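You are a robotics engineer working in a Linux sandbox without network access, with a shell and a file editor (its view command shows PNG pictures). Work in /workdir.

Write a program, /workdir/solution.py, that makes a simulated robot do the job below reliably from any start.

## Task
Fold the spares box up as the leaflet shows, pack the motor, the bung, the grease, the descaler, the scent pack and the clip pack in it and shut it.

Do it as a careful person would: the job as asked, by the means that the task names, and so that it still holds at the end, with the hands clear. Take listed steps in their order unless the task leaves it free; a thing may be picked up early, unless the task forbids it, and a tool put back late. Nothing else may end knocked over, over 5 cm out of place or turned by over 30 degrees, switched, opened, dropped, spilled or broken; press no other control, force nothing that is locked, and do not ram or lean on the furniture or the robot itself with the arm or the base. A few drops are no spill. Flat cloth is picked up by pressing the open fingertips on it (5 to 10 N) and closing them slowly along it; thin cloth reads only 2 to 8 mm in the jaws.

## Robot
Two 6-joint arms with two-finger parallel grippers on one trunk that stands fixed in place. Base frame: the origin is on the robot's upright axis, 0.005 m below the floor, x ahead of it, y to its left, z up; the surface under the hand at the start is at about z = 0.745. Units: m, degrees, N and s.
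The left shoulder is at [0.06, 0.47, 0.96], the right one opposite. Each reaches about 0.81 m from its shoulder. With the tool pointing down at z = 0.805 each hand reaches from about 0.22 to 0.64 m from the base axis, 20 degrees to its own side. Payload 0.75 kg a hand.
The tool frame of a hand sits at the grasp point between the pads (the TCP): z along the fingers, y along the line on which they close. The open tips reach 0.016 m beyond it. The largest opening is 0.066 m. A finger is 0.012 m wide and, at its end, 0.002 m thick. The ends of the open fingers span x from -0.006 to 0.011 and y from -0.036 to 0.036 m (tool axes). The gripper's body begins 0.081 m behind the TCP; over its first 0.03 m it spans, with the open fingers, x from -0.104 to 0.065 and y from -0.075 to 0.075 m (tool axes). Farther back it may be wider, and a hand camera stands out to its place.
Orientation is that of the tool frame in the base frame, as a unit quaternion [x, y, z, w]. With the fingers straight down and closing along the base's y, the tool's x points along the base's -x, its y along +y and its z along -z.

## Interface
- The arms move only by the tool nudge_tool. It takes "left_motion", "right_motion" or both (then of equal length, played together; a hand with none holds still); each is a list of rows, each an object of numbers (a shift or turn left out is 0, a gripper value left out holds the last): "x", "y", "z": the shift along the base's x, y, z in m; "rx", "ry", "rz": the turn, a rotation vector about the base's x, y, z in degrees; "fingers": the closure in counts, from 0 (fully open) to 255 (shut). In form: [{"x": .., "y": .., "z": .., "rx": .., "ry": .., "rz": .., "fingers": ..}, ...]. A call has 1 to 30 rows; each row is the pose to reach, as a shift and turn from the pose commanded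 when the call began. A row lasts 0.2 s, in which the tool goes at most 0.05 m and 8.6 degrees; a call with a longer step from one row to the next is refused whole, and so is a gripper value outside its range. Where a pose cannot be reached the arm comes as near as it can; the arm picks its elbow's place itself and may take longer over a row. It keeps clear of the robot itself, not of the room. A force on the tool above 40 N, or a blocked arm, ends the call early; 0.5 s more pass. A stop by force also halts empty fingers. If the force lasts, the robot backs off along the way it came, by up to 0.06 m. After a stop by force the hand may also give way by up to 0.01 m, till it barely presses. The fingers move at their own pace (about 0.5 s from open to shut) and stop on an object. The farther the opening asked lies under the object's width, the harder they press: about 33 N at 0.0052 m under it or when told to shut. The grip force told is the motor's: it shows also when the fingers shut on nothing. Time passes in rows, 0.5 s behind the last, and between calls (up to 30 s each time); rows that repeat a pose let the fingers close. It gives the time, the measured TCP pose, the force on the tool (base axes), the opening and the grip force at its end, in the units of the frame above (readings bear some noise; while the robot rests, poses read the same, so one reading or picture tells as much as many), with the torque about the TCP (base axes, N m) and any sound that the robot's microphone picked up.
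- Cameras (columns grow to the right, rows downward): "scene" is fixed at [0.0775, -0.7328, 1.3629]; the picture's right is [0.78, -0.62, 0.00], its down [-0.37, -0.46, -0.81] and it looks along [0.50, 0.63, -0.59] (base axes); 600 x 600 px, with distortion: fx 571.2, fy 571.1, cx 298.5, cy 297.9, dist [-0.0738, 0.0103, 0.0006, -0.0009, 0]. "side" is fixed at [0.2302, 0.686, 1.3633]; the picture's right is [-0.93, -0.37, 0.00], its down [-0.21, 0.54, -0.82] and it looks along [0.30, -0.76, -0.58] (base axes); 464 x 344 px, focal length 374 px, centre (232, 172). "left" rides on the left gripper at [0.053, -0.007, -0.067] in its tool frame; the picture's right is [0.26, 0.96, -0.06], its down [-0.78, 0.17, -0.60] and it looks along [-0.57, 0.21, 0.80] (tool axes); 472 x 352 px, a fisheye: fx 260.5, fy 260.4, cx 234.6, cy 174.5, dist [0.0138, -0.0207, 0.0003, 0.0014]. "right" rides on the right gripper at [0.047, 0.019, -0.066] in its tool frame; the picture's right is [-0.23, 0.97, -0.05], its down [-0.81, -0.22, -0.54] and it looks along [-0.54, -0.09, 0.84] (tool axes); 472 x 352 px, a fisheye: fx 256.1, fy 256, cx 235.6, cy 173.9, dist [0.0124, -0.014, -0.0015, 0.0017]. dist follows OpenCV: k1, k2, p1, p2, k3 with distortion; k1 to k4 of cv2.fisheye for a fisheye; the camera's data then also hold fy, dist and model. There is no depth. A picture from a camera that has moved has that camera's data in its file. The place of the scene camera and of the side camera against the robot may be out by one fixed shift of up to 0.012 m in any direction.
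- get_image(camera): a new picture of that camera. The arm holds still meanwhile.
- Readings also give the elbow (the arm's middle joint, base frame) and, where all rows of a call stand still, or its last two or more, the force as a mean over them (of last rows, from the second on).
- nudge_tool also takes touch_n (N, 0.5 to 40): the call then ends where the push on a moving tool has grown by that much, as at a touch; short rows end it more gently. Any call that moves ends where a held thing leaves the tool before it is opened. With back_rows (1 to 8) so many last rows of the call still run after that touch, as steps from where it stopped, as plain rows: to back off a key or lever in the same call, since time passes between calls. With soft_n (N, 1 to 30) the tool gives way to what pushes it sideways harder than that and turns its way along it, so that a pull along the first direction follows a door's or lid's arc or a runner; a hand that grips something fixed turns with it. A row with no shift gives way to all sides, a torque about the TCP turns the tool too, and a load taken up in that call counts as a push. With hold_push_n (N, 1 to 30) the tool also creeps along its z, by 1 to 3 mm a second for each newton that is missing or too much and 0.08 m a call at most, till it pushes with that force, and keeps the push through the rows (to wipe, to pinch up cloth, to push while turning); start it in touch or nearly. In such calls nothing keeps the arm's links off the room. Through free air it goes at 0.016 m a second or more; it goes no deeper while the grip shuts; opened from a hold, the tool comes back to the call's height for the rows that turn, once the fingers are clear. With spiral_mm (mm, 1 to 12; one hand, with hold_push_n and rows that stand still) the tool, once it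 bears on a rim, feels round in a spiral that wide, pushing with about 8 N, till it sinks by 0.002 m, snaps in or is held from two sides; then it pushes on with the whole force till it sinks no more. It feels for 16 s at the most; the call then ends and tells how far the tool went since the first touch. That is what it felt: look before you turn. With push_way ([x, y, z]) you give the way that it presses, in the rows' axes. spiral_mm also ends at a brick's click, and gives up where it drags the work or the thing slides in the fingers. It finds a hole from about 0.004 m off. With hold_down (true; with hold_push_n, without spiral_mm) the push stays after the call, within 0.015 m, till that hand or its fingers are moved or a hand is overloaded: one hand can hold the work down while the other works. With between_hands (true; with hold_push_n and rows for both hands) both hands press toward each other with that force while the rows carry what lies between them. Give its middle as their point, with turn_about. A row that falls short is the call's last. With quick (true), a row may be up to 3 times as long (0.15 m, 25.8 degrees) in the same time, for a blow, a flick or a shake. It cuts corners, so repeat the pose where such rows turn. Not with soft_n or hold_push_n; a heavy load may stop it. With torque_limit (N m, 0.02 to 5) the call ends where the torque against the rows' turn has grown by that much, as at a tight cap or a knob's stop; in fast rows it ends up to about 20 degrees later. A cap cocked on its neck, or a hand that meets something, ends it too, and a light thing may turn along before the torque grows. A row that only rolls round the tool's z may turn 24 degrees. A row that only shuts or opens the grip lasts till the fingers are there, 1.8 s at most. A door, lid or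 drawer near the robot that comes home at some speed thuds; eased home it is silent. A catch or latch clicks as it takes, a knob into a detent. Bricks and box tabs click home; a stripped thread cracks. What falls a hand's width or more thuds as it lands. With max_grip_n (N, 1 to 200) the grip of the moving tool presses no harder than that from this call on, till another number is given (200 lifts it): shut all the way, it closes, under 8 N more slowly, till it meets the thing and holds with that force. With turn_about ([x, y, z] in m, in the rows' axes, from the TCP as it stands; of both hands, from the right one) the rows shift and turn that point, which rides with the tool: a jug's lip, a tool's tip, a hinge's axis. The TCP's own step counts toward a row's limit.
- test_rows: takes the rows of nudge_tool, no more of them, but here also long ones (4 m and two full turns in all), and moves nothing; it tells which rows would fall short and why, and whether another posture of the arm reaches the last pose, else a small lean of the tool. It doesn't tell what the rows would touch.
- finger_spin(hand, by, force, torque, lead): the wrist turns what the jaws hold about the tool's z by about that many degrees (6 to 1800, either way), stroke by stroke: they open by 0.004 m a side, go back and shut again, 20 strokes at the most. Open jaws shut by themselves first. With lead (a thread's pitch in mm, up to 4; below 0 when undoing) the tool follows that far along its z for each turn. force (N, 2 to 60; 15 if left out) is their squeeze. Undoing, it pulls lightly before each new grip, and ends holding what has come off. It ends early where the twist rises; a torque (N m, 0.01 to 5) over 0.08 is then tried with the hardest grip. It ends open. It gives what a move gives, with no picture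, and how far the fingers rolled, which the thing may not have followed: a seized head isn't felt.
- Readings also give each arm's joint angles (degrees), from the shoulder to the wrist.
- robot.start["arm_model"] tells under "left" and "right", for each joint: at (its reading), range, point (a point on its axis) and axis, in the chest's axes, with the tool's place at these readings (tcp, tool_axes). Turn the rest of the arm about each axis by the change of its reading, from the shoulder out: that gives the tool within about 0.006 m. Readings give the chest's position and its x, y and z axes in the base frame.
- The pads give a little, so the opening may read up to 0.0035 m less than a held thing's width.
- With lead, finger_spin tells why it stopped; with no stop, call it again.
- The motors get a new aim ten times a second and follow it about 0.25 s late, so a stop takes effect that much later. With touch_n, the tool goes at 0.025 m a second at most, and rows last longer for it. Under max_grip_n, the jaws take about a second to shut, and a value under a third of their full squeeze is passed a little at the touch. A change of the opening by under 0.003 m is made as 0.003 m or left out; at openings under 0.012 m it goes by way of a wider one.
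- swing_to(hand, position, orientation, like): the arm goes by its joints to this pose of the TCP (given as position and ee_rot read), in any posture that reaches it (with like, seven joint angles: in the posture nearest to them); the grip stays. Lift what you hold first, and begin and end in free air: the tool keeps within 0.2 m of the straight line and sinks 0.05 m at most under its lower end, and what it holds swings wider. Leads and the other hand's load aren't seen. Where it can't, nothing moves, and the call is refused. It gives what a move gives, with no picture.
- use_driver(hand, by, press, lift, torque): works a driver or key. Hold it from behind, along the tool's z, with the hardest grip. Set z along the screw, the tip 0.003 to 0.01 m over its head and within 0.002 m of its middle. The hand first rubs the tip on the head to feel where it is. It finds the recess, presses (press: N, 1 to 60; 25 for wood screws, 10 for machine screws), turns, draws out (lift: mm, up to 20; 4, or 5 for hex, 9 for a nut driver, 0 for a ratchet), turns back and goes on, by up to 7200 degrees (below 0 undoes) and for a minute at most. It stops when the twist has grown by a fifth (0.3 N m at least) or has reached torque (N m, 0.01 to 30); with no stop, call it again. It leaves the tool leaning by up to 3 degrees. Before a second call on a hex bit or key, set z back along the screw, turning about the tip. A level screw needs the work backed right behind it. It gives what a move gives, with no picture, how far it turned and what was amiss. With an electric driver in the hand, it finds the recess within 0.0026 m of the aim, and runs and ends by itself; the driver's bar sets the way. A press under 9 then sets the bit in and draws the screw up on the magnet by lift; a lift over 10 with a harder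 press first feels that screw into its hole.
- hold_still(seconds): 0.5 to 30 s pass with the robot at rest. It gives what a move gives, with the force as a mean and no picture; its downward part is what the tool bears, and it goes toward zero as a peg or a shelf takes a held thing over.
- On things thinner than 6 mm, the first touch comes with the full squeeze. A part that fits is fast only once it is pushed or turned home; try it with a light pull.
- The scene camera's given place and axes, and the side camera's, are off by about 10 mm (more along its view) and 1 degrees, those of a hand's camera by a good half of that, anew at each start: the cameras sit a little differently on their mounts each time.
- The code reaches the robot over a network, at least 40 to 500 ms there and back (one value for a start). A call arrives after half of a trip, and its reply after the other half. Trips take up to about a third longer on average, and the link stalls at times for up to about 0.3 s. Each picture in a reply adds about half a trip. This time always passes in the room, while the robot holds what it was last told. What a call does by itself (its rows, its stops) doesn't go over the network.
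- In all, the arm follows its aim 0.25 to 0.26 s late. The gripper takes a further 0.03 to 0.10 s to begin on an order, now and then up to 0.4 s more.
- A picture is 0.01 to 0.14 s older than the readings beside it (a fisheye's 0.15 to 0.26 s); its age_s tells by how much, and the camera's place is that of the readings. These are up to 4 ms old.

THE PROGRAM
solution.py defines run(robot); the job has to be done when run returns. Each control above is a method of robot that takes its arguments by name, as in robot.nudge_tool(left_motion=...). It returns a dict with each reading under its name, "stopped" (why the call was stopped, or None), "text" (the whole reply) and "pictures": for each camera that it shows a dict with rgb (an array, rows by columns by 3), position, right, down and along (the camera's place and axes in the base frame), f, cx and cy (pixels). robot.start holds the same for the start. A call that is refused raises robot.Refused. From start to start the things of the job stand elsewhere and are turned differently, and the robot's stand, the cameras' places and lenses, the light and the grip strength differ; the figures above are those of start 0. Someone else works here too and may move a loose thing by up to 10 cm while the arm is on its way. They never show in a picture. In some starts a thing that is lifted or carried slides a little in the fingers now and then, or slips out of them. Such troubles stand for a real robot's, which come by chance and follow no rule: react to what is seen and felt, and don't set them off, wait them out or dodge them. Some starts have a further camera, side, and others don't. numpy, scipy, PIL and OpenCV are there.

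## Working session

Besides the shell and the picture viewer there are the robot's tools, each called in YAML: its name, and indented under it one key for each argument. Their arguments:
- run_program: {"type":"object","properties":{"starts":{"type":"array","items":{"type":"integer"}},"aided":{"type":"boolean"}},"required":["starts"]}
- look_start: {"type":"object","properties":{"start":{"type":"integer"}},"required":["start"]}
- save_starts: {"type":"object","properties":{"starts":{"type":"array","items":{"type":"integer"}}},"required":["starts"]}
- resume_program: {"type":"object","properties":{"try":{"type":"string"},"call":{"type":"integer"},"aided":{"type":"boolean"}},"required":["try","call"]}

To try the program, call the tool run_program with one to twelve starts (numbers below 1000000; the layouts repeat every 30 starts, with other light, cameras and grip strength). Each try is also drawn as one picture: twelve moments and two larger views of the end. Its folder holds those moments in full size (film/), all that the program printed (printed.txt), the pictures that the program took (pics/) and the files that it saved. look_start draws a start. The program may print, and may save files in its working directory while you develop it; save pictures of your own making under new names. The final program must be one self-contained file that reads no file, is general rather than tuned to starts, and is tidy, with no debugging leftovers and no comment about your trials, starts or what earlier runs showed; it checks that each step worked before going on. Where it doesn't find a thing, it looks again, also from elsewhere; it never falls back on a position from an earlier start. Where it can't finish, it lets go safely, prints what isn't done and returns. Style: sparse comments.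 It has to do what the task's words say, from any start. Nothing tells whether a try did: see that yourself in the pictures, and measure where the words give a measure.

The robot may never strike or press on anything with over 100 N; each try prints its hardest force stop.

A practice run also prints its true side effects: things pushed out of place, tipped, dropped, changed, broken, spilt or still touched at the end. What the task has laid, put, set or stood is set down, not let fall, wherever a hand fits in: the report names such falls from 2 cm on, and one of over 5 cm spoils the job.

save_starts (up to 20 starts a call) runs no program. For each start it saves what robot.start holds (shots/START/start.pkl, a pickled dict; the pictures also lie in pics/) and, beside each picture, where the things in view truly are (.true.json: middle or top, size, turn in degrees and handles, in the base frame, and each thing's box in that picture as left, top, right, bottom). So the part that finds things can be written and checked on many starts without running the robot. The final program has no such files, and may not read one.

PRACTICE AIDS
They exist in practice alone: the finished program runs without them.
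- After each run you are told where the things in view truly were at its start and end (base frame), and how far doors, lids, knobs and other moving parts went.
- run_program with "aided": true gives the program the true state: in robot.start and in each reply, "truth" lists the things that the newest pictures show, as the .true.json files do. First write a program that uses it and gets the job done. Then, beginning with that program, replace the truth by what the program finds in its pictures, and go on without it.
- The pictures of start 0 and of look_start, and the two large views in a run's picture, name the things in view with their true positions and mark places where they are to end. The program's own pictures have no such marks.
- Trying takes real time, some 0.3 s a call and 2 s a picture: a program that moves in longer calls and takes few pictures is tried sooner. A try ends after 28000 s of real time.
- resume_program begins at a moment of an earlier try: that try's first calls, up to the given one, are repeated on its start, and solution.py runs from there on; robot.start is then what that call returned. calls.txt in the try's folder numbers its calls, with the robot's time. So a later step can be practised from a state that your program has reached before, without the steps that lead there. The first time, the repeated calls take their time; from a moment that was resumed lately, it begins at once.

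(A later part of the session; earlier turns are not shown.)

```bash
cd /workdir && cat dev/lg.py dev/tips.py; cat src/d_arms.py
```

```text
exec(open('/workdir/dev/util.py').read())
log=pickle.load(open(glob.glob('/workdir/runs/%s*/log.pkl'%sys.argv[1])[0],'rb'))
a,b=int(sys.argv[2]),int(sys.argv[3])
for i,(name,kw,r) in list(enumerate(log))[a:b]:
    if 'left_position' in r: print(i,*[x for h in ('left','right') for x in ((np.array(r[h+'_position'])*1000).round(1),r[h+'_force'],round(r[h+'_opening']*1000,1))],[l[:80] for l in r['text'].splitlines() if not l.startswith(('left','right','time','chest'))] or '')
exec(open('/workdir/dev/off.py').read())
# tips.py RUN ck first last   (call numbers as printed)
run,ck,a,b=sys.argv[1],*map(int,sys.argv[2:5])
job=load(f'{run}/ck_{ck}.pkl'); log=_pk.load(open(f'runs/{run}/log.pkl','rb'))
base=min(int(f.split('_')[-1][:-4]) for f in glob.glob(f'runs/{run}/ck_*.pkl'))
for i in range(a,b+1):
    n,kw,r=log[i-base]
    if n!='nudge_tool': continue
    for h in SIDE:
        if h+'_motion' in kw or r.get('stopped'):
            arm=job.arms[h]; arm.read(r); T=inv(job.scene.box)@arm.tool()
            tips=[apply(T,[.003,s*arm.opening/2,.016])/MM for s in (-1,1)]
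            print(i,'t%.0f'%r['time_s'],h[0],len(kw.get(h+'_motion',[])),*tips,'z',(T[:3,2]*100).round().astype(int),'o%.1f g%.1f'%(arm.opening/MM,r[h+'_gripper_force']),(arm.force@job.scene.box[:3,:3]).round().astype(int),(r.get('stopped') or '')[:60])
class Trouble(Exception):
    """A step did not work."""


class FellShort(Trouble):
    """An arm could not take a pose."""


MAX_OPENING = 0.066
TIP = np.array([3, 0, 15]) * MM
NO_LOAD = np.zeros((0, 4))
STIFFNESS = np.array([45, 265, 227, 78, 37, 10.4])
SAG = np.radians([0, 0.168, 0.158, 0.8, 0.7, 0])
FRICTION = np.radians([0.22, 0.1, 0.3, 0.12, 0.06, 0.3])
LOAD_FRICTION = np.radians([0, 0.09, 0.035, 0, 0, 0])


def gravity_torque(hand, q):
    tool, points, axes = chain(hand, q)
    masses = np.array([0, 0.79, 0.32, 0.41, 0.115, 0.6])
    forearm = points[3] - points[2]
    centres = np.array([points[0], points[1] + 0.7 * (points[2] - points[1]), points[2] + 0.35 * forearm,
                        points[2] + 0.84 * forearm, points[3] + 0.047 * axes[5], apply(tool, [-0.015, 0, -0.09])])
    carried = np.cumsum(masses[::-1])[::-1]
    lever = np.cumsum((masses[:, None] * centres)[::-1], 0)[::-1] - carried[:, None] * points
    return 9.81 * (axes[:, 1] * lever[:, 0] - axes[:, 0] * lever[:, 1])


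def between(A, B, t):
    turn = cv2.Rodrigues(rotvec(B[:3, :3] @ A[:3, :3].T) * t)[0]
    return frame(turn @ A[:3, :3], A[:3, 3] + t * (B[:3, 3] - A[:3, 3]))


def apart(A, B):
    """Distance in metres and angle in degrees between two poses."""
    cosine = ((A[..., :3, :3] * B[..., :3, :3]).sum((-1, -2)) - 1) / 2
    return np.linalg.norm(B[..., :3, 3] - A[..., :3, 3], axis=-1), np.degrees(np.arccos(np.clip(cosine, -1, 1)))


class Arm:
    """One arm: its readings, what it was told, and where it truly is."""

    def __init__(self, hand, start):
        self.hand = hand
        self.shoulder = SHOULDER * [1, SIDE[hand], 1]
        self.errors = np.zeros(17)
        self.read(start)
        self.camera = Picture(start["pictures"][hand])
        self.mount = inv(chain(hand, self.q)[0]) @ self.camera.pose
        self.sag, self.drag = np.ones(6), np.ones(6)
        self.lags = []
        self.load, self.holds = NO_LOAD, None
        self.asked = self.opening
        self.guess_told()

    def guess_told(self, halted=False):
        """Work out the joints' aims from the motors' torque; after a stop they merely bear the arm's weight."""
        self.way, self.push, self.arrivals = np.zeros(6), np.zeros(3), 0
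        _, points, axes = chain(self.hand, self.q)
        sag = self.lag(self.q, self.way)
        self.told = self.q - (0.8 * sag if halted else sag + np.cross(axes, points[3] - points) @ self.force / STIFFNESS)

    def read(self, reading):
        q = joints_of(reading, self.hand)
        T = chain(self.hand, q)[0]
        T[:3, 3] = reading[self.hand + "_position"]
        self.q = np.r_[solve_arm(self.hand, T, q)[0][:3], q[3:]]
        self.opening = reading[self.hand + "_opening"]
        self.force = np.array(reading.get(self.hand + "_mean force", reading[self.hand + "_force"]))

    def base(self, errors):
        return frame(None, self.shoulder) @ twist(np.append(errors[:5], 0)) @ frame(None, -self.shoulder)

    def tool(self, q=None, errors=None):
        errors = self.errors if errors is None else errors
        return self.base(errors) @ chain(self.hand, (self.q if q is None else q) + errors[5:11])[0]

    def lens(self, errors=None):
        return self.mount @ twist((self.errors if errors is None else errors)[11:])

    def solve(self, T, near=None):
        offsets = self.errors[5:11]
        q, spare = solve_arm(self.hand, inv(self.base(self.errors)) @ T, None if near is None else near + offsets)
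        return q - offsets, spare

    def lag(self, q, way):
        """How far the joints stay off their aim when they move that way."""
        load = gravity_torque(self.hand, q)
        return self.sag * SAG * load - way * self.drag * (FRICTION + LOAD_FRICTION * np.abs(load))

    def learn_lag(self, moved):
        self.arrivals += 1
        self.told = self.told + (self.q - self.told - self.lag(self.q, self.way)) * moved / min(self.arrivals + 2, 8)
        load = gravity_torque(self.hand, self.q)
        terms = [SAG * load, -self.way * (FRICTION + LOAD_FRICTION * np.abs(load)), self.q - self.told]
        self.lags = self.lags[-40:] + [np.array(terms) * moved]
        for j, data in enumerate(np.degrees(self.lags).transpose(2, 0, 1)):
            data = np.vstack([data, [[0.4, 0, 0.4], [0, 0.2, 0.2]]])
            self.sag[j], self.drag[j] = np.clip(np.linalg.lstsq(data[:, :2], data[:, 2], rcond=None)[0], 0, 2.5)

    def route(self, poses, forces, openings, step, turn):
        """Joint angles, pushes and openings along straight lines through the poses."""
        route, loads, A = [self.q], [np.append(self.push, self.asked)], self.tool()
        for B, load in zip(poses, np.column_stack([forces, openings])):
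            distance, angle = apart(A, B)
            count = max(1, int(np.ceil(max(distance / step, angle / turn, np.linalg.norm(load - loads[-1]) / 4))))
            loads += list(np.linspace(loads[-1], load, count + 1)[1:])
            for i in range(count):
                route.append(self.solve(between(A, B, (i + 1) / count), route[-1])[0])
            A = B
        return route[1:], np.array(loads)[1:, :3], np.array(loads)[1:, 3]

    def give(self, q, force):
        """How far the aims have to lead the joints for the fingertips to push with that force."""
        tool, points, axes = chain(self.hand, q)
        return np.cross(axes, apply(tool, TIP) - points) @ force / STIFFNESS

    def yielding(self, force):
        """How far that force moves the free fingertips."""
        return apply(self.tool(self.q + self.give(self.q, force)), TIP) - apply(self.tool(), TIP)

    def bridged(self, aims, openings):
        """(aim, opening) rows, with further ones wherever a step is too long for a row."""
        rows = [(self.told, None)]
        for q, opening in zip(aims, np.broadcast_to(openings, len(aims))):
            distance, angle = apart(chain(self.hand, rows[-1][0])[0], chain(self.hand, q)[0])
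            rows += [(a, opening) for a in np.linspace(rows[-1][0], q, int(max(distance / 0.04, angle / 7.5)) + 2)[1:]]
        return rows[1:]

    def rows(self, plan):
        origin, rows = chain(self.hand, self.told)[0], []
        for self.told, opening in plan:
            T = chain(self.hand, self.told)[0]
            values = np.r_[T[:3, 3] - origin[:3, 3], np.degrees(rotvec(T[:3, :3] @ origin[:3, :3].T))]
            rows.append(dict(zip(("x", "y", "z", "rx", "ry", "rz"), values.tolist())))
            if opening is not None:
                self.asked, rows[-1]["fingers"] = float(opening), closure(opening)
        return rows

    def aims(self, route):
        """What the joints have to be told in order to follow the route."""
        aims, at = [], self.q.copy()
        for q in route:
            moving = np.abs(q - at) > np.radians(0.03)
            self.way = np.where(moving, np.sign(q - at), self.way)
            at = np.where(moving, q, at)
            aims.append(q - self.lag(q, self.way))
        return aims


def closure(opening):
    return float(np.clip(255 * (1 - opening / MAX_OPENING), 0, 255))


class Rig:
    """Both arms and the cameras."""

    def __init__(self, robot):
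        self.robot = robot
        self.arms = {hand: Arm(hand, robot.start) for hand in SIDE}
        self.reply = robot.start
        self.clicks = 0

    def other(self, arm):
        return self.arms["left" if arm.hand == "right" else "right"]

    def _note(self, reply):
        self.reply = reply
        self.clicks += str(reply.get("heard")).count("click")
        for arm in self.arms.values():
            arm.read(reply)

    def send(self, aims, openings=None, **options):
        """Play joint aims, {arm: [q, ...]}, and openings, {arm: m or [m, ...]}, as rows."""
        plans = {arm: arm.bridged(qs, (openings or {}).get(arm)) for arm, qs in aims.items()}
        stops = 0
        while plans:
            count = min(30, max(map(len, plans.values())))
            motions = {arm.hand + "_motion": arm.rows((plan + plan[-1:] * count)[:count]) for arm, plan in plans.items()}
            try:
                self._note(self.robot.nudge_tool(**motions, **options))
                why = self.reply["stopped"]
            except self.robot.Refused as refusal:
                why = str(refusal)
            if not why and "short" in self.reply["text"]:
                for arm in plans:
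                    arm.guess_told()
                raise FellShort("a move fell short")
            if not why:
                plans = {arm: plan[count:] for arm, plan in plans.items() if plan[count:]}
                continue
            row, stops = re.search(r"row (\d+)", why), stops + 1
            done = int(row[1]) - 1 if row else count
            pending = [(arm, arm.push, plans.get(arm, [])[done:] or [(arm.told, None)]) for arm in self.arms.values()]
            for arm in self.arms.values():
                arm.guess_told(halted=why == self.reply["stopped"])
            if stops > 5 or "left the tool" not in why or any(len(arm.load) for arm in plans):
                raise Trouble(why)
            for arm, push, plan in pending:
                arm.push, plans[arm] = push, arm.bridged(*zip(*plan))

    def follow(self, arm, poses, forces=np.zeros(3), step=0.01, turn=6, opening=None, rest=1):
        """Go through the poses in straight lines while the fingertips push with the forces."""
        openings = np.broadcast_to(arm.asked if opening is None else opening, len(poses))
        route, pushes, openings = arm.route(poses, np.broadcast_to(forces, (len(poses), 3)), openings, step, turn)
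        aims = [a + arm.give(q, push) for a, q, push in zip(arm.aims(route), route, pushes)]
        self.send({arm: aims + aims[-1:] * rest}, opening is not None and {arm: np.pad(openings, (0, rest), "edge")})
        arm.push = pushes[-1]

    def together(self, moves, count):
        """Move both hands at once: {arm: (poses, force)}, with count rows from each pose to the next."""
        aims = {}
        for arm, (poses, force) in moves.items():
            route = [arm.solve(between(A, B, (i + 1) / count), arm.q)[0] for A, B in zip(poses, poses[1:]) for i in range(count)]
            aims[arm] = [a + arm.give(q, force) for a, q in zip(arm.aims(route), route)]
            arm.push = force
        self.send(aims)

    def reach(self, arm, T, way, most, within=1.2 * MM, tip=TIP, tries=4):
        """Adjust the push along a way until the fingertips are at their place; gives what they stay short by."""
        for _ in range(tries + 1):
            short = (apply(T, tip) - apply(arm.tool(), tip)) @ way
            more = np.clip(np.clip(short / (arm.yielding(way) @ way), -4, 4), -2 - arm.push @ way, most - arm.push @ way)
            if abs(short) < within or abs(more) < 0.1 or _ == tries:
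                return short
            goal = arm.told + arm.give(arm.q, more * way)
            self.send({arm: [(arm.told + goal) / 2, goal, goal]})
            arm.push = arm.push + more * way

    def lean(self, arm, force, firm=1.0):
        """Push on what the fingertips rest against; firm is the share of the joints' friction that is added."""
        lead = arm.give(arm.q, force)
        arm.way = firm * np.clip(lead / np.radians(0.2), -1, 1)
        goal = arm.q - arm.lag(arm.q, arm.way) + lead
        self.send({arm: arm.told + np.outer([0.35, 0.7, 1, 1], goal - arm.told)})
        arm.push = force

    def wait(self, seconds):
        self._note(self.robot.hold_still(seconds=seconds))

    def settle(self, arm, T, within=0.7 * MM, tries=3):
        """Correct a pose in free air."""
        goal = arm.solve(T, arm.q)[0]
        for _ in range(tries):
            if apart(arm.tool(), T)[0] < within:
                break
            miss = goal - arm.q
            way = np.where(np.abs(miss) > np.radians(0.05), np.sign(miss), arm.way)
            told = np.where(way == arm.way, arm.told + miss, goal - arm.lag(goal, 0.9 * way))
            arm.way = way
            self.send({arm: [told] * 2})

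    def fingers(self, arm, opening, **options):
        self.send({arm: [arm.told] * 2}, {arm: [opening]}, **options)

    def look(self, arm):
        picture = Picture(self.robot.get_image(camera=arm.hand)["pictures"][arm.hand])
        picture.q = solve_arm(arm.hand, picture.pose @ inv(arm.mount), arm.q)[0]
        picture.arm, picture.other = arm, (self.other(arm).q, self.other(arm).opening)
        picture.pose = arm.tool(picture.q) @ arm.lens()
        return picture
```

```bash
cd /workdir && cat src/f_plan.py src/j_strokes.py
```

```text
FINGER_BALLS = np.array([
    (0, 1, 14, 1), (6, 1, 14, 1), (-1, 3, 7, 2.5), (7, 3, 7, 2.5), (-3, 4, -1, 3.5), (8, 4, -1, 3.5),
    (-6, 6, -10, 5), (9, 6, -10, 5), (-10, 9, -21, 6.5), (12, 9, -21, 6.5), (-14, 11, -33, 8), (15, 11, -33, 8),
    (-20, 14, -47, 9), (21, 14, -47, 9), (-10, 16, -63, 13), (10, 16, -63, 13)]) * MM
BODY_BALLS = np.array(
    [(x, y, -85, 16) for x in (-9, 9) for y in (-62, -37, -12, 12, 37, 62)]
    + [(52, -12, -78, 13), (52, 12, -78, 13), (32, 0, -82, 14), (-92, -10, -112, 20), (-92, 10, -112, 20),
       (-60, 0, -121, 18), (-15, 0, -115, 30), (0, 0, -155, 32), (0, 0, -200, 42)]) * MM
FOREARM_BALLS = np.linspace(0, 0.85, 6)
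COMFORT = np.r_[np.tile(5 * MM - 0.08 * FINGER_BALLS[:, 2], 2), [12 * MM] * (len(BODY_BALLS) + len(FOREARM_BALLS))]
STAND_FRONT, STAND_TOP = 0.183, 0.86


def hand_balls(opening):
    finger = FINGER_BALLS + [0, opening / 2, 0, 0]
    return np.vstack([finger, finger * [1, -1, 1, 1], BODY_BALLS])


def finger_edges(finger, opening):
    """Tip corners and edge directions of the finger on the +y or -y side, or of both as one (0)."""
    flanks = [(finger, 0, 0.087), (finger, 2 * MM, 0.4)] if finger else [(-1, 2 * MM, 0.4), (1, 2 * MM, 0.4)]
    corners = [(TIP[0] + x * 5 * MM, s * (opening / 2 + y), 16 * MM) for x in (-1, 1) for s, y, _ in flanks]
    return np.array(corners), np.array([(0.35 * x, s * slope, -1) for x in (-1, 1) for s, _, slope in flanks])


def arm_balls(arm, route, opening):
    """Centres (..., balls, 3) and radii of spheres that cover the hand and the forearm."""
    balls = hand_balls(opening)
    tool, points, _ = chain(arm.hand, np.asarray(route) + arm.errors[5:11])
    forearm = points[..., 2:3, :] + FOREARM_BALLS[:, None] * (points[..., 3:4, :] - points[..., 2:3, :])
    centres = np.concatenate([apply(tool, balls[:, :3]), forearm, apply(tool, arm.load[:, :3])], -2)
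    return apply(arm.base(arm.errors), centres), np.r_[balls[:, 3], [0.04] * len(FOREARM_BALLS), arm.load[:, 3]]


def block_distance(points, low, high, rounded=False):
    d = np.maximum(low - points, points - high)
    if rounded:
        d[..., 0], d[..., 1] = np.hypot(points[..., 0], points[..., 1]) - high[0], -1
    outside = np.maximum(d, 0)
    return (np.sqrt(np.einsum("...i,...i", outside, outside))
            + np.minimum(np.maximum(np.maximum(d[..., 0], d[..., 1]), d[..., 2]), 0))


class Thing:
    """A block or a disc that stands on the origin of its pose."""

    packed = staged = doubted = False

    def __init__(self, name, pose, size, rounded):
        self.name, self.pose, self.size, self.rounded = name, pose, np.array(size), rounded

    def block(self):
        return self.pose, self.size * [-0.5, -0.5, 0], self.size * [0.5, 0.5, 1], self.rounded

    def balls(self):
        radius = self.size.min() / 2
        return np.array([(*(self.size / 2 - radius) * [x, y, 0] + EZ * radius, radius)
                         for x in (-1, 0, 1) for y in (-1, 1)])


class Scene:
    """What is known of the table and the things on it."""

    def __init__(self):
        self.box = None
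        self.angles = dict.fromkeys(PANELS, 0.0)
        self.table = NOMINAL_TABLE
        self.blocks = {"leaflet": (frame(rot(EY, 15), [0.58, 0, NOMINAL_TABLE]), [0, -0.5, 0], [0.3, 0.5, 0.32])}
        self.things = []
        self.inland = None

    def crease(self, name, angles=None):
        """Frame of a panel's crease: x out along the unfolded panel, y its inner normal, z the axis."""
        parent = panel_frames({**self.angles, **(angles or {})})[PANELS[name][0]]
        return self.box @ parent @ CREASES[name]

    def gaps(self, centres, radii, angles=None, touched=(), finger=0, ignored=(), only=None):
        """Distance of each sphere from the nearest obstacle; the finger may meet what is touched."""
        blocks = {"table": (np.eye(4), [-9, -9, 0], [9, 9, self.table]),
                  "stand": (np.eye(4), [-1, -1, 0], [STAND_FRONT, 1, STAND_TOP]), **self.blocks}
        if self.box is not None:
            frames = panel_frames({**self.angles, **(angles or {})})
            blocks.update({name: (self.box @ frames[name], *SLABS[name]) for name in PANELS})
        exempt = np.zeros(len(radii))
        exempt[len(FINGER_BALLS) * (finger < 0):len(FINGER_BALLS) * (2 - (finger > 0))] = 1
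        nearest = np.ones(centres.shape[:-1])
        blocks.update({thing: thing.block() for thing in self.things})
        for name in set(blocks if only is None else only) - set(ignored):
            pose, *shape = blocks[name]
            distance = block_distance(apply(inv(pose), centres.reshape(-1, 3)), *shape).reshape(nearest.shape)
            nearest = np.minimum(nearest, distance + exempt * (name in touched))
        return nearest - radii


def ball_gaps(centres, radii, others, other_radii):
    other_radii = np.broadcast_to(other_radii, others.shape[:-1]).ravel()
    others = others.reshape(-1, 3)
    squares = (centres ** 2).sum(-1)[..., None] + (others ** 2).sum(-1) - 2 * centres @ others.T
    return (np.sqrt(np.maximum(squares, 0)) - other_radii).min(-1) - radii


def joint_line(arm, a, b, step=0.02, turn=5.5):
    if a[4] * b[4] < 0:
        # The wrist goes through its straight posture with the other joints at rest.
        across = np.tile(a + (b - a) * a[4] / (a[4] - b[4]), (4, 1))
        across[:, 4] = np.radians(np.linspace(-10, 10, 4)) * np.sign(b[4])
        return [*joint_line(arm, a, across[0]), *across[1:], *joint_line(arm, across[-1], b)]
    move = np.abs(b - a)
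    count = int(np.ceil(max(np.degrees(move).max() / turn, apart(arm.tool(a), arm.tool(b))[0] / step, 1)))
    while True:
        line = np.linspace(a, b, count + 1)
        poses = chain(arm.hand, line)[0]
        excess = (np.transpose(apart(poses[:-1], poses[1:])) / [1.4 * step, 1.15 * turn]).max()
        if excess <= 1:
            return line[1:]
        count = int(np.ceil(count * excess))


class Mover(Rig):
    """Moves through free air that keep clear of the scene and of the other arm."""

    def __init__(self, robot):
        super().__init__(robot)
        self.scene = Scene()
        self.random = np.random.default_rng(0)

    def beside(self, arm):
        """The room that the other arm takes."""
        other = self.other(arm)
        return arm_balls(other, other.q, other.opening)

    def clearance(self, arm, route, opening):
        balls = arm_balls(arm, route, opening)
        return np.minimum(self.scene.gaps(*balls), ball_gaps(*balls, *self.beside(arm)) - 8 * MM).min(-1)

    def reachable(self, arm, point):
        """The orientations with which the fingertips can be brought to a point."""
        return ORIENTATIONS[posture_margin(*arm.solve(frame(ORIENTATIONS, point - ORIENTATIONS @ TIP))) > -0.4]

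    def choose(self, arm, paths, merit, opening, states=None, touched=(), finger=0, avoid=None, floor=-np.inf):
        """Index and score of the best of many paths (paths, steps, 4, 4); states are the folds at each step."""
        def bonus(margin):
            return np.where(margin > 0, -2 * (1 - np.minimum(margin, 1)) ** 2, -np.inf)

        q, spare = arm.solve(paths, arm.solve(paths[:, paths.shape[1] // 2])[0][:, None])
        scores = merit + bonus(posture_margin(q, spare).min(1)) - 0.1 * (q[..., 3] ** 2).max(1)
        order = np.argsort(-scores)
        best = None, floor
        for first in range(0, min(len(order), 4000), 100):
            batch = order[first:first + 100]
            batch = batch[scores[batch] > best[1]]
            room = np.ones(len(batch))
            for k in range(paths.shape[1]):
                if len(batch):
                    balls = arm_balls(arm, q[batch, k], np.broadcast_to(opening, paths.shape[1])[k])
                    gaps = self.scene.gaps(*balls, states and states[k], touched, finger)
                    if avoid:
                        gaps = np.minimum(gaps, (ball_gaps(*balls, *avoid) - 12 * MM) * COMFORT / (25 * MM))
                    room = np.minimum(room, (gaps / COMFORT).min(1))
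                    batch, room = (v[scores[batch] + bonus(room) > best[1]] for v in (batch, room))
            if len(batch):
                rated = scores[batch] + bonus(room)
                best = batch[rated.argmax()], rated.max()
        return best

    def _detours(self, arm, goal):
        def moved(q, up, back):
            T = arm.tool(q)
            wrist = T[:3, 3] - T[:3, 2] * WRIST - arm.shoulder
            shifted = wrist + EZ * up - unit(wrist * [1, 1, 0]) * back
            shifted *= min(1, 0.595 / np.linalg.norm(shifted))
            raised = arm.solve(frame(T[:3, :3], T[:3, 3] + shifted - wrist), q)[0]
            return raised if posture_margin(raised, 1) > 0 else np.r_[raised[:3], q[3:]]

        yield []
        for up, back in ((0.03, 0), (0.07, 0), (0.07, 0.06), (0.12, 0.03), (0.12, 0.12), (0.2, 0.06), (0.2, 0.18)):
            yield [moved(goal, up, back)]
            yield [moved(arm.q, up, back)]
            yield [moved(arm.q, up, back), moved(goal, up, back)]
        for _ in range(150):
            ends = [moved(q, *self.random.uniform(0, [0.2, 0.15])) for q in (arm.q, goal)]
            for q in ends:
                q[0] += self.random.normal(0, 0.12)
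            middle = moved(sum(ends) / 2, *self.random.uniform(0, [0.1, 0.15]))
            yield [ends[0], middle, ends[1]]

    def plan(self, arm, goal, opening, margin):
        ends = self.clearance(arm, [arm.q, goal], opening)
        places = [arm.tool(q)[:3, 3] for q in (arm.q, goal)]
        best = (-1, None)
        for vias in self._detours(arm, goal):
            if any(posture_margin(q, 1) < -0.3 for q in vias):
                continue
            stops = [arm.q] + vias + [goal]
            route = [q for a, b in zip(stops, stops[1:]) for q in joint_line(arm, a, b)]
            path = arm.tool(np.array(route))[:, :3, 3]
            needed = np.min([np.full(len(route), margin)] + [gap - 3 * MM + 0.2 * np.linalg.norm(path - p, axis=1)
                                                             for gap, p in zip(ends, places)], 0)
            slack = (self.clearance(arm, route, opening) - needed).min()
            if slack > best[0]:
                best = slack, route
            if slack >= 0:
                break
        if best[0] < -0.01:
            raise Trouble("no clear way for the %s arm" % arm.hand)
        return best[1]

    def draw_back(self, arm):
        """Leave a cramped place upward or backward, whichever is freer."""
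        T = arm.tool()
        paths = shift(np.multiply.outer([0.02, 0.035, 0.05], unit([EZ, EZ - T[:3, 2], -T[:3, 2]]))) @ T
        q, spare = arm.solve(paths, arm.q)
        scores = self.clearance(arm, q, arm.opening).sum(0) + np.minimum(posture_margin(q, spare).min(0), 0) + [0.01, 0, 0]
        self.follow(arm, [paths[-1, scores.argmax()]], rest=0)

    def travel(self, arm, T, opening=None, exact=False, near=None):
        goal, spare = arm.solve(T, near)
        if posture_margin(goal, spare) < -0.3:
            raise Trouble("a place is out of the %s arm's reach" % arm.hand)
        opening = arm.asked if opening is None else opening
        if self.clearance(arm, [arm.q], max(opening, arm.opening))[0] < 2 * MM:
            self.draw_back(arm)
        for margin in (0.018, 0.04, 0.03):
            route = [arm.q] + self.plan(arm, goal, max(opening, arm.opening), margin)
            try:
                self.send({arm: arm.aims(route[1:] + route[-1:] * 2)}, None if opening == arm.asked else {arm: [opening]})
            except FellShort:
                continue
            if apart(arm.tool(), T)[0] < (0.01 if len(arm.lags) > 4 else 0.03):
                break
            arm.guess_told()
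        else:
            raise Trouble("the %s arm did not get to its place" % arm.hand)
        if not len(arm.load):
            arm.learn_lag((route[-1] - route[max(0, len(route) - 4)]) * arm.way > np.radians(0.7))
        if exact:
            self.settle(arm, T)

    def park(self, arm):
        """Out of the other hand's way, with the camera toward the middle."""
        T = frame(pointing(-81 * SIDE[arm.hand], 25, 0), [0.35, SIDE[arm.hand] * 0.35, 0.99])
        if apart(arm.tool(), T)[0] > 0.02 or arm.asked < MAX_OPENING - MM:
            self.travel(arm, T, MAX_OPENING)
CREASE_MOMENT = 0.75


def lowest(R, corners):
    """For each orientation, the corner that lies lowest."""
    heights = R[..., 2, :] @ corners.T
    weights = np.exp((heights.min(-1, keepdims=True) - heights) / (0.5 * MM))
    return weights @ corners / weights.sum(-1, keepdims=True)


def placed(R, tool_points, places):
    return frame(R, places - (R @ tool_points[..., None])[..., 0])


def pairs(R, options):
    """Every orientation with every option."""
    options = np.asarray(options, float)
    return np.repeat(R, len(options), 0), np.tile(options, (len(R),) + (1,) * (options.ndim - 1))


def extent(crease, names):
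    """Low and high corner of flat panels in the frame of a crease."""
    points = np.vstack([np.insert(PANELS[name][3], 2, 0, 1) for name in names])
    points = apply(inv(CREASES[crease]), points)
    return points.min(0), points.max(0)


def moment(name):
    low, high = extent(name, [name])
    return CREASE_MOMENT * (high[2] - low[2])


def sprung_back(angle):
    return float(np.clip(0.7 * (angle - 15), 0, 0.55 * angle))


def leaning(most):
    """Tool orientations in a panel's frame with the jaws on its faces, leaning along its crease."""
    return np.array([aim([-np.cos(a), 0, np.sin(a)], [s * np.sin(a), 0, s * np.cos(a)])
                     for a in np.radians(range(-most, most + 1, 5)) for s in (-1, 1)])


def needed(*strokes):
    """The best of the strokes that could be planned."""
    if not any(strokes):
        raise Trouble("there is no room for the hand")
    return max(filter(None, strokes), key=lambda stroke: stroke.score)


class Stroke:
    """A planned path of one hand."""

    def __init__(self, arm, poses, opening, score, **more):
        self.arm, self.poses, self.opening, self.score = arm, poses, opening, score
        self.route = arm.solve(poses, arm.solve(poses[len(poses) // 2])[0])[0]
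        self.balls = arm_balls(arm, self.route, opening)
        self.__dict__.update(more)


class Folder(Tracker):
    """Holding the card down, prying panels off the table and bending them."""

    def begin(self, stroke, exact=False):
        self.travel(stroke.arm, stroke.poses[0], stroke.opening, exact, stroke.route[0])

    def approach(self, stroke, exact=False):
        """Begin a stroke on the loose box, and make sure with the other hand's camera that it is still there."""
        self.begin(stroke, exact)
        self.confirm(self.other(stroke.arm))

    def plan_hold(self, arm, spots, strokes=()):
        """Fingertips on one of the spots of the bottom, clear of the other hand's strokes."""
        spots = np.insert(np.array(spots, float), 2, HALF_CARD, 1) * MM
        R = self.reachable(arm, apply(self.scene.box, spots.mean(0)))
< truncated lines 318-321 >
...okes for state in stroke.states[::-2]]
        avoid = (np.vstack([s.balls[0] for s in strokes]), strokes[0].balls[1]) if strokes else None
        i, score = self.choose(arm, np.stack([shift(EZ * 0.015) @ down] + [down] * len(states), 1), merit, 0,
                               [{}] + states, ("table", "bottom"), 0, avoid)
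        return i is not None and Stroke(arm, np.array([shift(EZ * 0.015) @ down[i], down[i]]), 0, score)

    def hold(self, stroke, force):
        self.approach(stroke)
        stroke.arm.holds = "bottom"
        self.follow(stroke.arm, stroke.poses[1:], step=0.006, rest=0)
        self.lean(stroke.arm, -EZ * force, 0.3)

    def plan_pinch(self, arm, name, panels, spots, opening, avoid=None, motion=np.eye(4)):
        """The jaws take a wall by its faces at a spot (radius, depth, place along the crease) and set it upright."""
        grips, at = pairs(leaning(75), np.array(spots) * MM)
        rest = self.scene.angles[name]
        paths = self.scene.crease(name) @ frame(turned(2, np.radians([rest, rest, 90]))) @ frame(grips, at)[:, None]
        paths[:, 0] = shift(0.045 * EZ) @ paths[:, 0]
        merit = (np.minimum(0, 10 * posture_margin(*arm.solve(motion @ paths[:, 1])) - 5)
                 - 0.5 * grips[:, 2, 2] ** 2 - 10 * np.linalg.norm(at - at[0], axis=1))
        i, score = self.choose(arm, paths, merit, [opening, opening, 3 * MM], [{}, {}, {name: 90}], panels, 0, avoid)
        return i is not None and Stroke(arm, paths[i], opening, score, name=name)

    def pinch(self, stroke, thinnest=1 * MM, thickest=5 * MM):
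        arm = stroke.arm
        self.follow(arm, stroke.poses[1:2])
        arm.holds = stroke.name
        self.fingers(arm, 0, max_grip_n=200)
        if not thinnest < arm.opening < thickest:
            raise Trouble("the jaws missed the card")

    def let_go(self, arm):
        held, arm.holds = arm.holds, None
        if held:
            self.follow(arm, [arm.tool()], rest=0)
            if held != "bottom":
                self.fingers(arm, arm.opening + 0.02)
            self.follow(arm, [shift(EZ * (0.015 if held == "bottom" else 0.045)) @ arm.tool()], rest=0)

    def back_off(self, arm):
        """Get a hand clear wherever its stroke was broken off."""
        if arm.holds or self.clearance(arm, [arm.q], arm.opening)[0] > 0.015:
            return self.let_go(arm)
        self.follow(arm, [arm.tool()], opening=min(MAX_OPENING, arm.opening + 0.025) * (arm.asked > 0))
        self.draw_back(arm)

    def withdraw(self, arm):
        self.let_go(arm)
        self.park(arm)

    def single_handed(self, planner):
        """Begin the stroke of the arm that is better placed for it, with the other arm out of the way."""
        for arm in self.arms.values():
            self.let_go(arm)
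        stroke = needed(*map(planner, self.arms.values()))
        self.park(self.other(stroke.arm))
        self.approach(stroke)
        return stroke

    def braced(self, arm, planner, spots, force):
        """The arm's stroke, with the other hand holding the bottom down at one of the spots."""
        other, free = self.other(arm), needed(planner(None))
        if other.holds == "bottom":
            stroke = planner(self.beside(arm))
            if stroke and stroke.score > free.score - 0.7 and all(
                    (self.scene.gaps(*self.beside(arm), state, ("table", "bottom")) > COMFORT / 2).all() for state in stroke.states):
                return stroke
        self.withdraw(arm)
        self.let_go(other)
        self.hold(needed(self.plan_hold(other, spots, [free])), force)
        self.inspect(arm, free.name)
        return needed(planner(self.beside(arm)))

    def plan_pry(self, arm, name, spots, angle, avoid):
        """One finger presses on the cut edge of a flat panel and carries it round the crease."""
        H, length = self.scene.crease(name), extent(name, [name])[1][0]
        angles = np.linspace(0, angle, 4)
        ring = turned(2, np.radians(angles)) @ [length, -MM, 0]
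        steps = np.vstack([[length + 7 * MM, 12 * MM, 0], [length + 7 * MM, -HALF_CARD * MM, 0], ring])
        states = [{name: a} for a in [0, 0, *angles]]
        options = self.reachable(arm, apply(H, [length, 0, np.mean(spots) * MM]))
        best = None
        for finger in (-1, 1):
            corners, _ = finger_edges(finger, MAX_OPENING)
            face = options @ unit([0, -finger, -0.087]) @ H[:3, :3]
            R, along = pairs(options[(face[:, 0] < -0.7) & (face[:, 1] > 0.1) & (face[:, 1] < 0.55)], spots)
            face = R @ unit([0, -finger, -0.087]) @ H[:3, :3]
            tips = lowest(R, corners[::2])
            places = apply(H, steps + along[:, None, None] * EZ * MM)
            paths = placed(R[:, None], tips[:, None], places)
            edges = (R @ finger_edges(finger, 0)[1][::2].T).transpose(0, 2, 1) @ H[:3, :3]
            ahead = -((R @ (corners[::2].sum(0) - 2 * tips)[..., None])[..., 0] @ H[:3, 0])
            merit = (-6 * (face[:, 1] - 0.27) ** 2 - 3 * face[:, 2] ** 2 - 0.005 * abs(along - spots[0])
                     - 8 * np.maximum(0, 0.1 - edges[..., 0].min(1)) - np.maximum(0, ahead / MM))
            i, score = self.choose(arm, paths, merit, MAX_OPENING, states, ("table", *PANELS), finger, avoid,
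                                   best.score if best else -np.inf)
            if i is not None:
                best = Stroke(arm, paths[i], MAX_OPENING, score, name=name, states=states, tip=tips[i], angle=angle,
                              length=length)
        return best

    def pry(self, stroke, thrust):
        arm, H = stroke.arm, self.scene.crease(stroke.name)
        out = H[:3, 0]
        self.begin(stroke, exact=True)
        self.follow(arm, [shift(-EZ * MM) @ stroke.poses[1]], step=0.005, rest=0)
        self.lean(arm, -3 * EZ)
        level = shift(EZ * (apply(arm.tool(), stroke.tip) - apply(stroke.poses[2], stroke.tip)))
        self.follow(arm, [level @ stroke.poses[2]] * 2, [-1.5 * EZ - 1.5 * out, -1.5 * EZ - 0.7 * thrust * out], step=0.003, rest=0)
        for hop in (1, 2, 3, 0):
            self.lean(arm, -2 * EZ - thrust * out)
            start = apply(arm.tool(), stroke.tip)
            short = (start - apply(stroke.poses[2], stroke.tip)) @ out
            if short < 3 * MM or not hop:
                break
            self.follow(arm, shift(hop * MM * EZ) @ [arm.tool(), level @ stroke.poses[2]], step=0.003)
        if short < -0.02:
            raise Trouble("the finger slid over the card")
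        turns = H[:3, :3] @ turned(2, np.radians(np.r_[1, 2, 4, 7, np.linspace(10, stroke.angle, 6)]))
        places = start + stroke.length * (turns[:, :, 0] - out)
        forces = turns[:, :, 1] * moment(stroke.name) / stroke.length
        forces[:4] -= np.outer([3, 2, 1, 0.5], EZ)
        forces -= turns[:, :, 0] * thrust * (1 + 0.7 * turns[:, 2:, 0])
        poses = placed(stroke.poses[2, :3, :3], stroke.tip, places)
        self.follow(arm, poses, forces, step=stroke.length / 14)
        self.follow(arm, [poses[-2], poses[-3], shift(turns[-3, :, 0] * 0.012) @ poses[-3]],
                    [forces[-2] / 2, 0 * EZ, 0 * EZ])
        self.scene.angles[stroke.name] = sprung_back(stroke.angle)

    def plan_wedge(self, arm, ear, angle, avoid=None):
        """One finger slides in under a raised ear as far as the side wall, and lifts that."""
        name = PANELS[ear][0]
        H = self.scene.crease(name)
        end = extent(name, [ear])
        end = np.sign(end[0][2]) * np.sort(np.abs([end[0][2], end[1][2]]))
        inward, floor = -np.sign(end[0]) * EZ, 1 * MM
        angles = np.linspace(0, angle, 4)
        under = np.array([40 * MM, floor, end[0]]) + inward * 6 * MM
        before = np.array([30 * MM, floor, end[1]]) - inward * 10 * MM
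        steps = np.vstack([before + EY * 0.012, before, turned(2, np.radians(angles)) @ under])
        states = [{name: a} for a in [0, 0, *angles]]
        options = self.reachable(arm, apply(H, under))
        best = None
        for finger in (-1, 1):
            face = options @ unit([0, -finger, -0.087]) @ H[:3, :3]
            way = options[:, :, 2] @ H[:3, :3]
            usable = (face[:, 1] > 0.7) & (way @ inward > 0.55)
            R, face, way = options[usable], face[usable], way[usable]
            corners, edges = finger_edges(finger, MAX_OPENING)
            tips = corners.mean(0) + R[:, 2] * (R[:, 2] @ (corners - corners.mean(0)).T).min(1)[:, None]
            paths = placed(R[:, None], tips[:, None], apply(H, steps))
            edges = edges[::2] @ R.transpose(0, 2, 1) @ H[:3, :3] @ rot(EZ, 25)
            steep = (edges[..., 1] / abs(edges[..., 2])).max(1)
            merit = 4 * (face[:, 1] - 1) - 3 * way[:, 0] ** 2 - 2 * np.maximum(0, steep - 0.9)
            i, score = self.choose(arm, paths, merit, MAX_OPENING, states, ("table", *PANELS), finger, avoid,
                                   best.score if best else -np.inf)
            if i is not None:
                best = Stroke(arm, paths[i], MAX_OPENING, score, name=name, states=states, tip=tips[i], angle=angle,
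                              normals=(H[:3, :3] @ turned(2, np.radians(angles)))[:, :, 1],
                              flatten=placed(R[i], tips[i], apply(H, [8 * MM, 7.5 * MM, end[1]] + inward * 10 * MM)))
        return best

    def wedge(self, stroke):
        arm = stroke.arm
        self.begin(stroke, exact=True)
        way, lift = unit((stroke.poses[2] - stroke.poses[1])[:3, 3]), 0
        for k, done in enumerate((0, 0.08, 0.35, 0.6, 0.8, 1, 1, 1, 1)):
            T = between(*stroke.poses[1:3], done)
            self.follow(arm, [shift(lift * EZ) @ T], max(k - 2, 0) * (0.8 * way + 0.3 * EZ), step=0.005)
            miss = apply(T, stroke.tip) - apply(arm.tool(), stroke.tip)
            lift += 0.7 * miss[2]
            if done == 1 and miss @ way < (2 * k - 5) * MM:
                break
        else:
            self.follow(arm, stroke.poses[1::-1])
            raise Trouble("the finger did not get under the side wall")
        self.follow(arm, stroke.poses[3:], stroke.normals[1:] * moment(stroke.name) / 0.036 + 1.5 * way, step=0.004)
        # The ear is pressed flat again, or it would dig in once the side wall is past upright.
        out = shift((stroke.poses[1] - stroke.poses[2])[:3, 3]) @ stroke.poses[-3]
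        over = shift(0.038 * EZ) @ stroke.flatten
        self.follow(arm, [stroke.poses[-2], stroke.poses[-3], out, shift(0.03 * EZ) @ out, over, *[stroke.flatten] * 4, over])
        self.scene.angles[stroke.name] = sprung_back(stroke.angle)

    def plan_sweep(self, arm, name, panels, spots, angle, avoid, lead=12 * MM):
        """A finger pushes on the outer face of panels, at a spot (radius, place along the crease)."""
        H, (low, high) = self.scene.crease(name), extent(name, panels)
        spots = np.array(spots, float) * MM
        start = self.scene.angles[name]
        angles = np.r_[start, start, np.linspace(start, angle, max(3, int((angle - start) / 22) + 2))]
        frames = H @ frame(turned(2, np.radians(angles)))
        states = [{name: a} for a in angles]
        options = self.reachable(arm, apply(frames[len(angles) // 2 + 1], np.insert(spots.mean(0), 1, 0)))
        upright = abs(H[2, 2]) > 0.7
        if upright:
            options = options[abs(options[:, :, 2] @ H[:3, 2]) > 0.8]
        best = None
        for finger in (0, -1, 1):
            opening = MAX_OPENING * abs(finger)
            corners, edges = finger_edges(finger, opening)
            R, at = pairs(options, spots)
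            local = frames[:, :3, :3].transpose(0, 2, 1) @ R[:, None]
            ends = (corners - corners.mean(0)) @ local.transpose(0, 1, 3, 2) + np.insert(at, 1, 0, 1)[:, None, None]
            ways = edges @ local.transpose(0, 1, 3, 2)
            runs = ((np.where(ways > 0, high, low) - ends) / (ways + 1e-9))[..., ::2].min(-1).clip(0, 0.07)
            back = (ends[..., 1] + np.maximum(ways[..., 1], 0) * runs).max(-1)
            slant = (back - ends[..., 1].max(-1)) / np.minimum(high[::2] - at, at - low[::2] + [1, 0]).min(1)[:, None]
            places = np.stack(np.broadcast_arrays(at[:, :1], -back - HALF_CARD * MM, at[:, 1:]), -1)
            places[:, :2, 1] -= lead
            places = np.einsum("kij,nkj->nki", frames[:, :3, :3], places) + H[:3, 3]
            floor = self.scene.table + 3 * MM - (R[:, 2] @ (corners - corners.mean(0)).T).min(1)
            cramped = np.maximum(0, floor - places[:, 1, 2]) / lead
            places[:, :2, 2] += cramped[:, None] * lead
            places[:, 0] += unit(frames[0, :3, 0] * [1, 1, 0]) * 0.028 if frames[0, 2, 1] > 0.6 else -R[:, :, 2] * 0.02
            paths = placed(R[:, None], corners.mean(0), places)
            flaws = 0.6 * (slant[:, 2] ** 2 + slant[:, -1] ** 2) + 3 * upright * (slant[:, 2:5] ** 2).mean(1) + cramped ** 2
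            i, score = self.choose(arm, paths, np.where(cramped < 0.9, -flaws - 0.1 * abs(finger), -np.inf), opening, states,
                                   ("table", *panels), finger, avoid, best.score if best else -np.inf)
            if i is not None:
                best = Stroke(arm, paths[i], opening, score, name=name, states=states, tip=corners.mean(0),
                              angles=angles, radius=at[i, 0], normals=frames[:, :3, 1])
        return best

    def sweep(self, stroke, first=1):
        """Bend the crease, from that pose of the stroke on, and ease off."""
        arm, angles = stroke.arm, stroke.angles
        forces = stroke.normals * moment(stroke.name) / stroke.radius * np.clip((angles - angles[0]) / 25, 0, 1)[:, None]
        self.follow(arm, stroke.poses[first:], forces[first:], step=max(0.007, stroke.radius / 15))
        self.reach(arm, stroke.poses[-1], stroke.normals[-1], np.linalg.norm(forces[-1]) + 3, stroke.radius / 20, stroke.tip, 2)
        self.bends[stroke.name] = angles[-1]
        rest = self.scene.angles[stroke.name] = sprung_back(angles[-1])
        last = max(2, int(np.searchsorted(angles, rest)) - 1)
        away = shift(-stroke.normals[last] * 0.004 - stroke.poses[last, :3, 2] * 0.02) @ stroke.poses[last]
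        self.follow(arm, [*stroke.poses[-2:last - 1:-1], away], step=max(0.01, stroke.radius / 12))

    def plan_jaws(self, arm, frames, spots, openings, states, touched, avoid, **more):
        """Fingertips either side of each frame's origin, the hand out along its x, at one of the spots along its z."""
        grips, along = pairs(leaning(50), spots)
        tips = lowest(grips[:, [1, 2, 0]], finger_edges(0, 0)[0])
        paths = frames @ placed(grips, tips, along[:, None] * EZ * MM)[:, None]
        merit = -grips[:, 2, 2] ** 2 - 0.005 * abs(along - spots[0])
        i, score = self.choose(arm, paths, merit, openings, states, touched, 0, avoid)
        return i is not None and Stroke(arm, paths[i], openings[0], score, states=states, openings=np.array(openings),
                                        tip=tips[i], **more)
```

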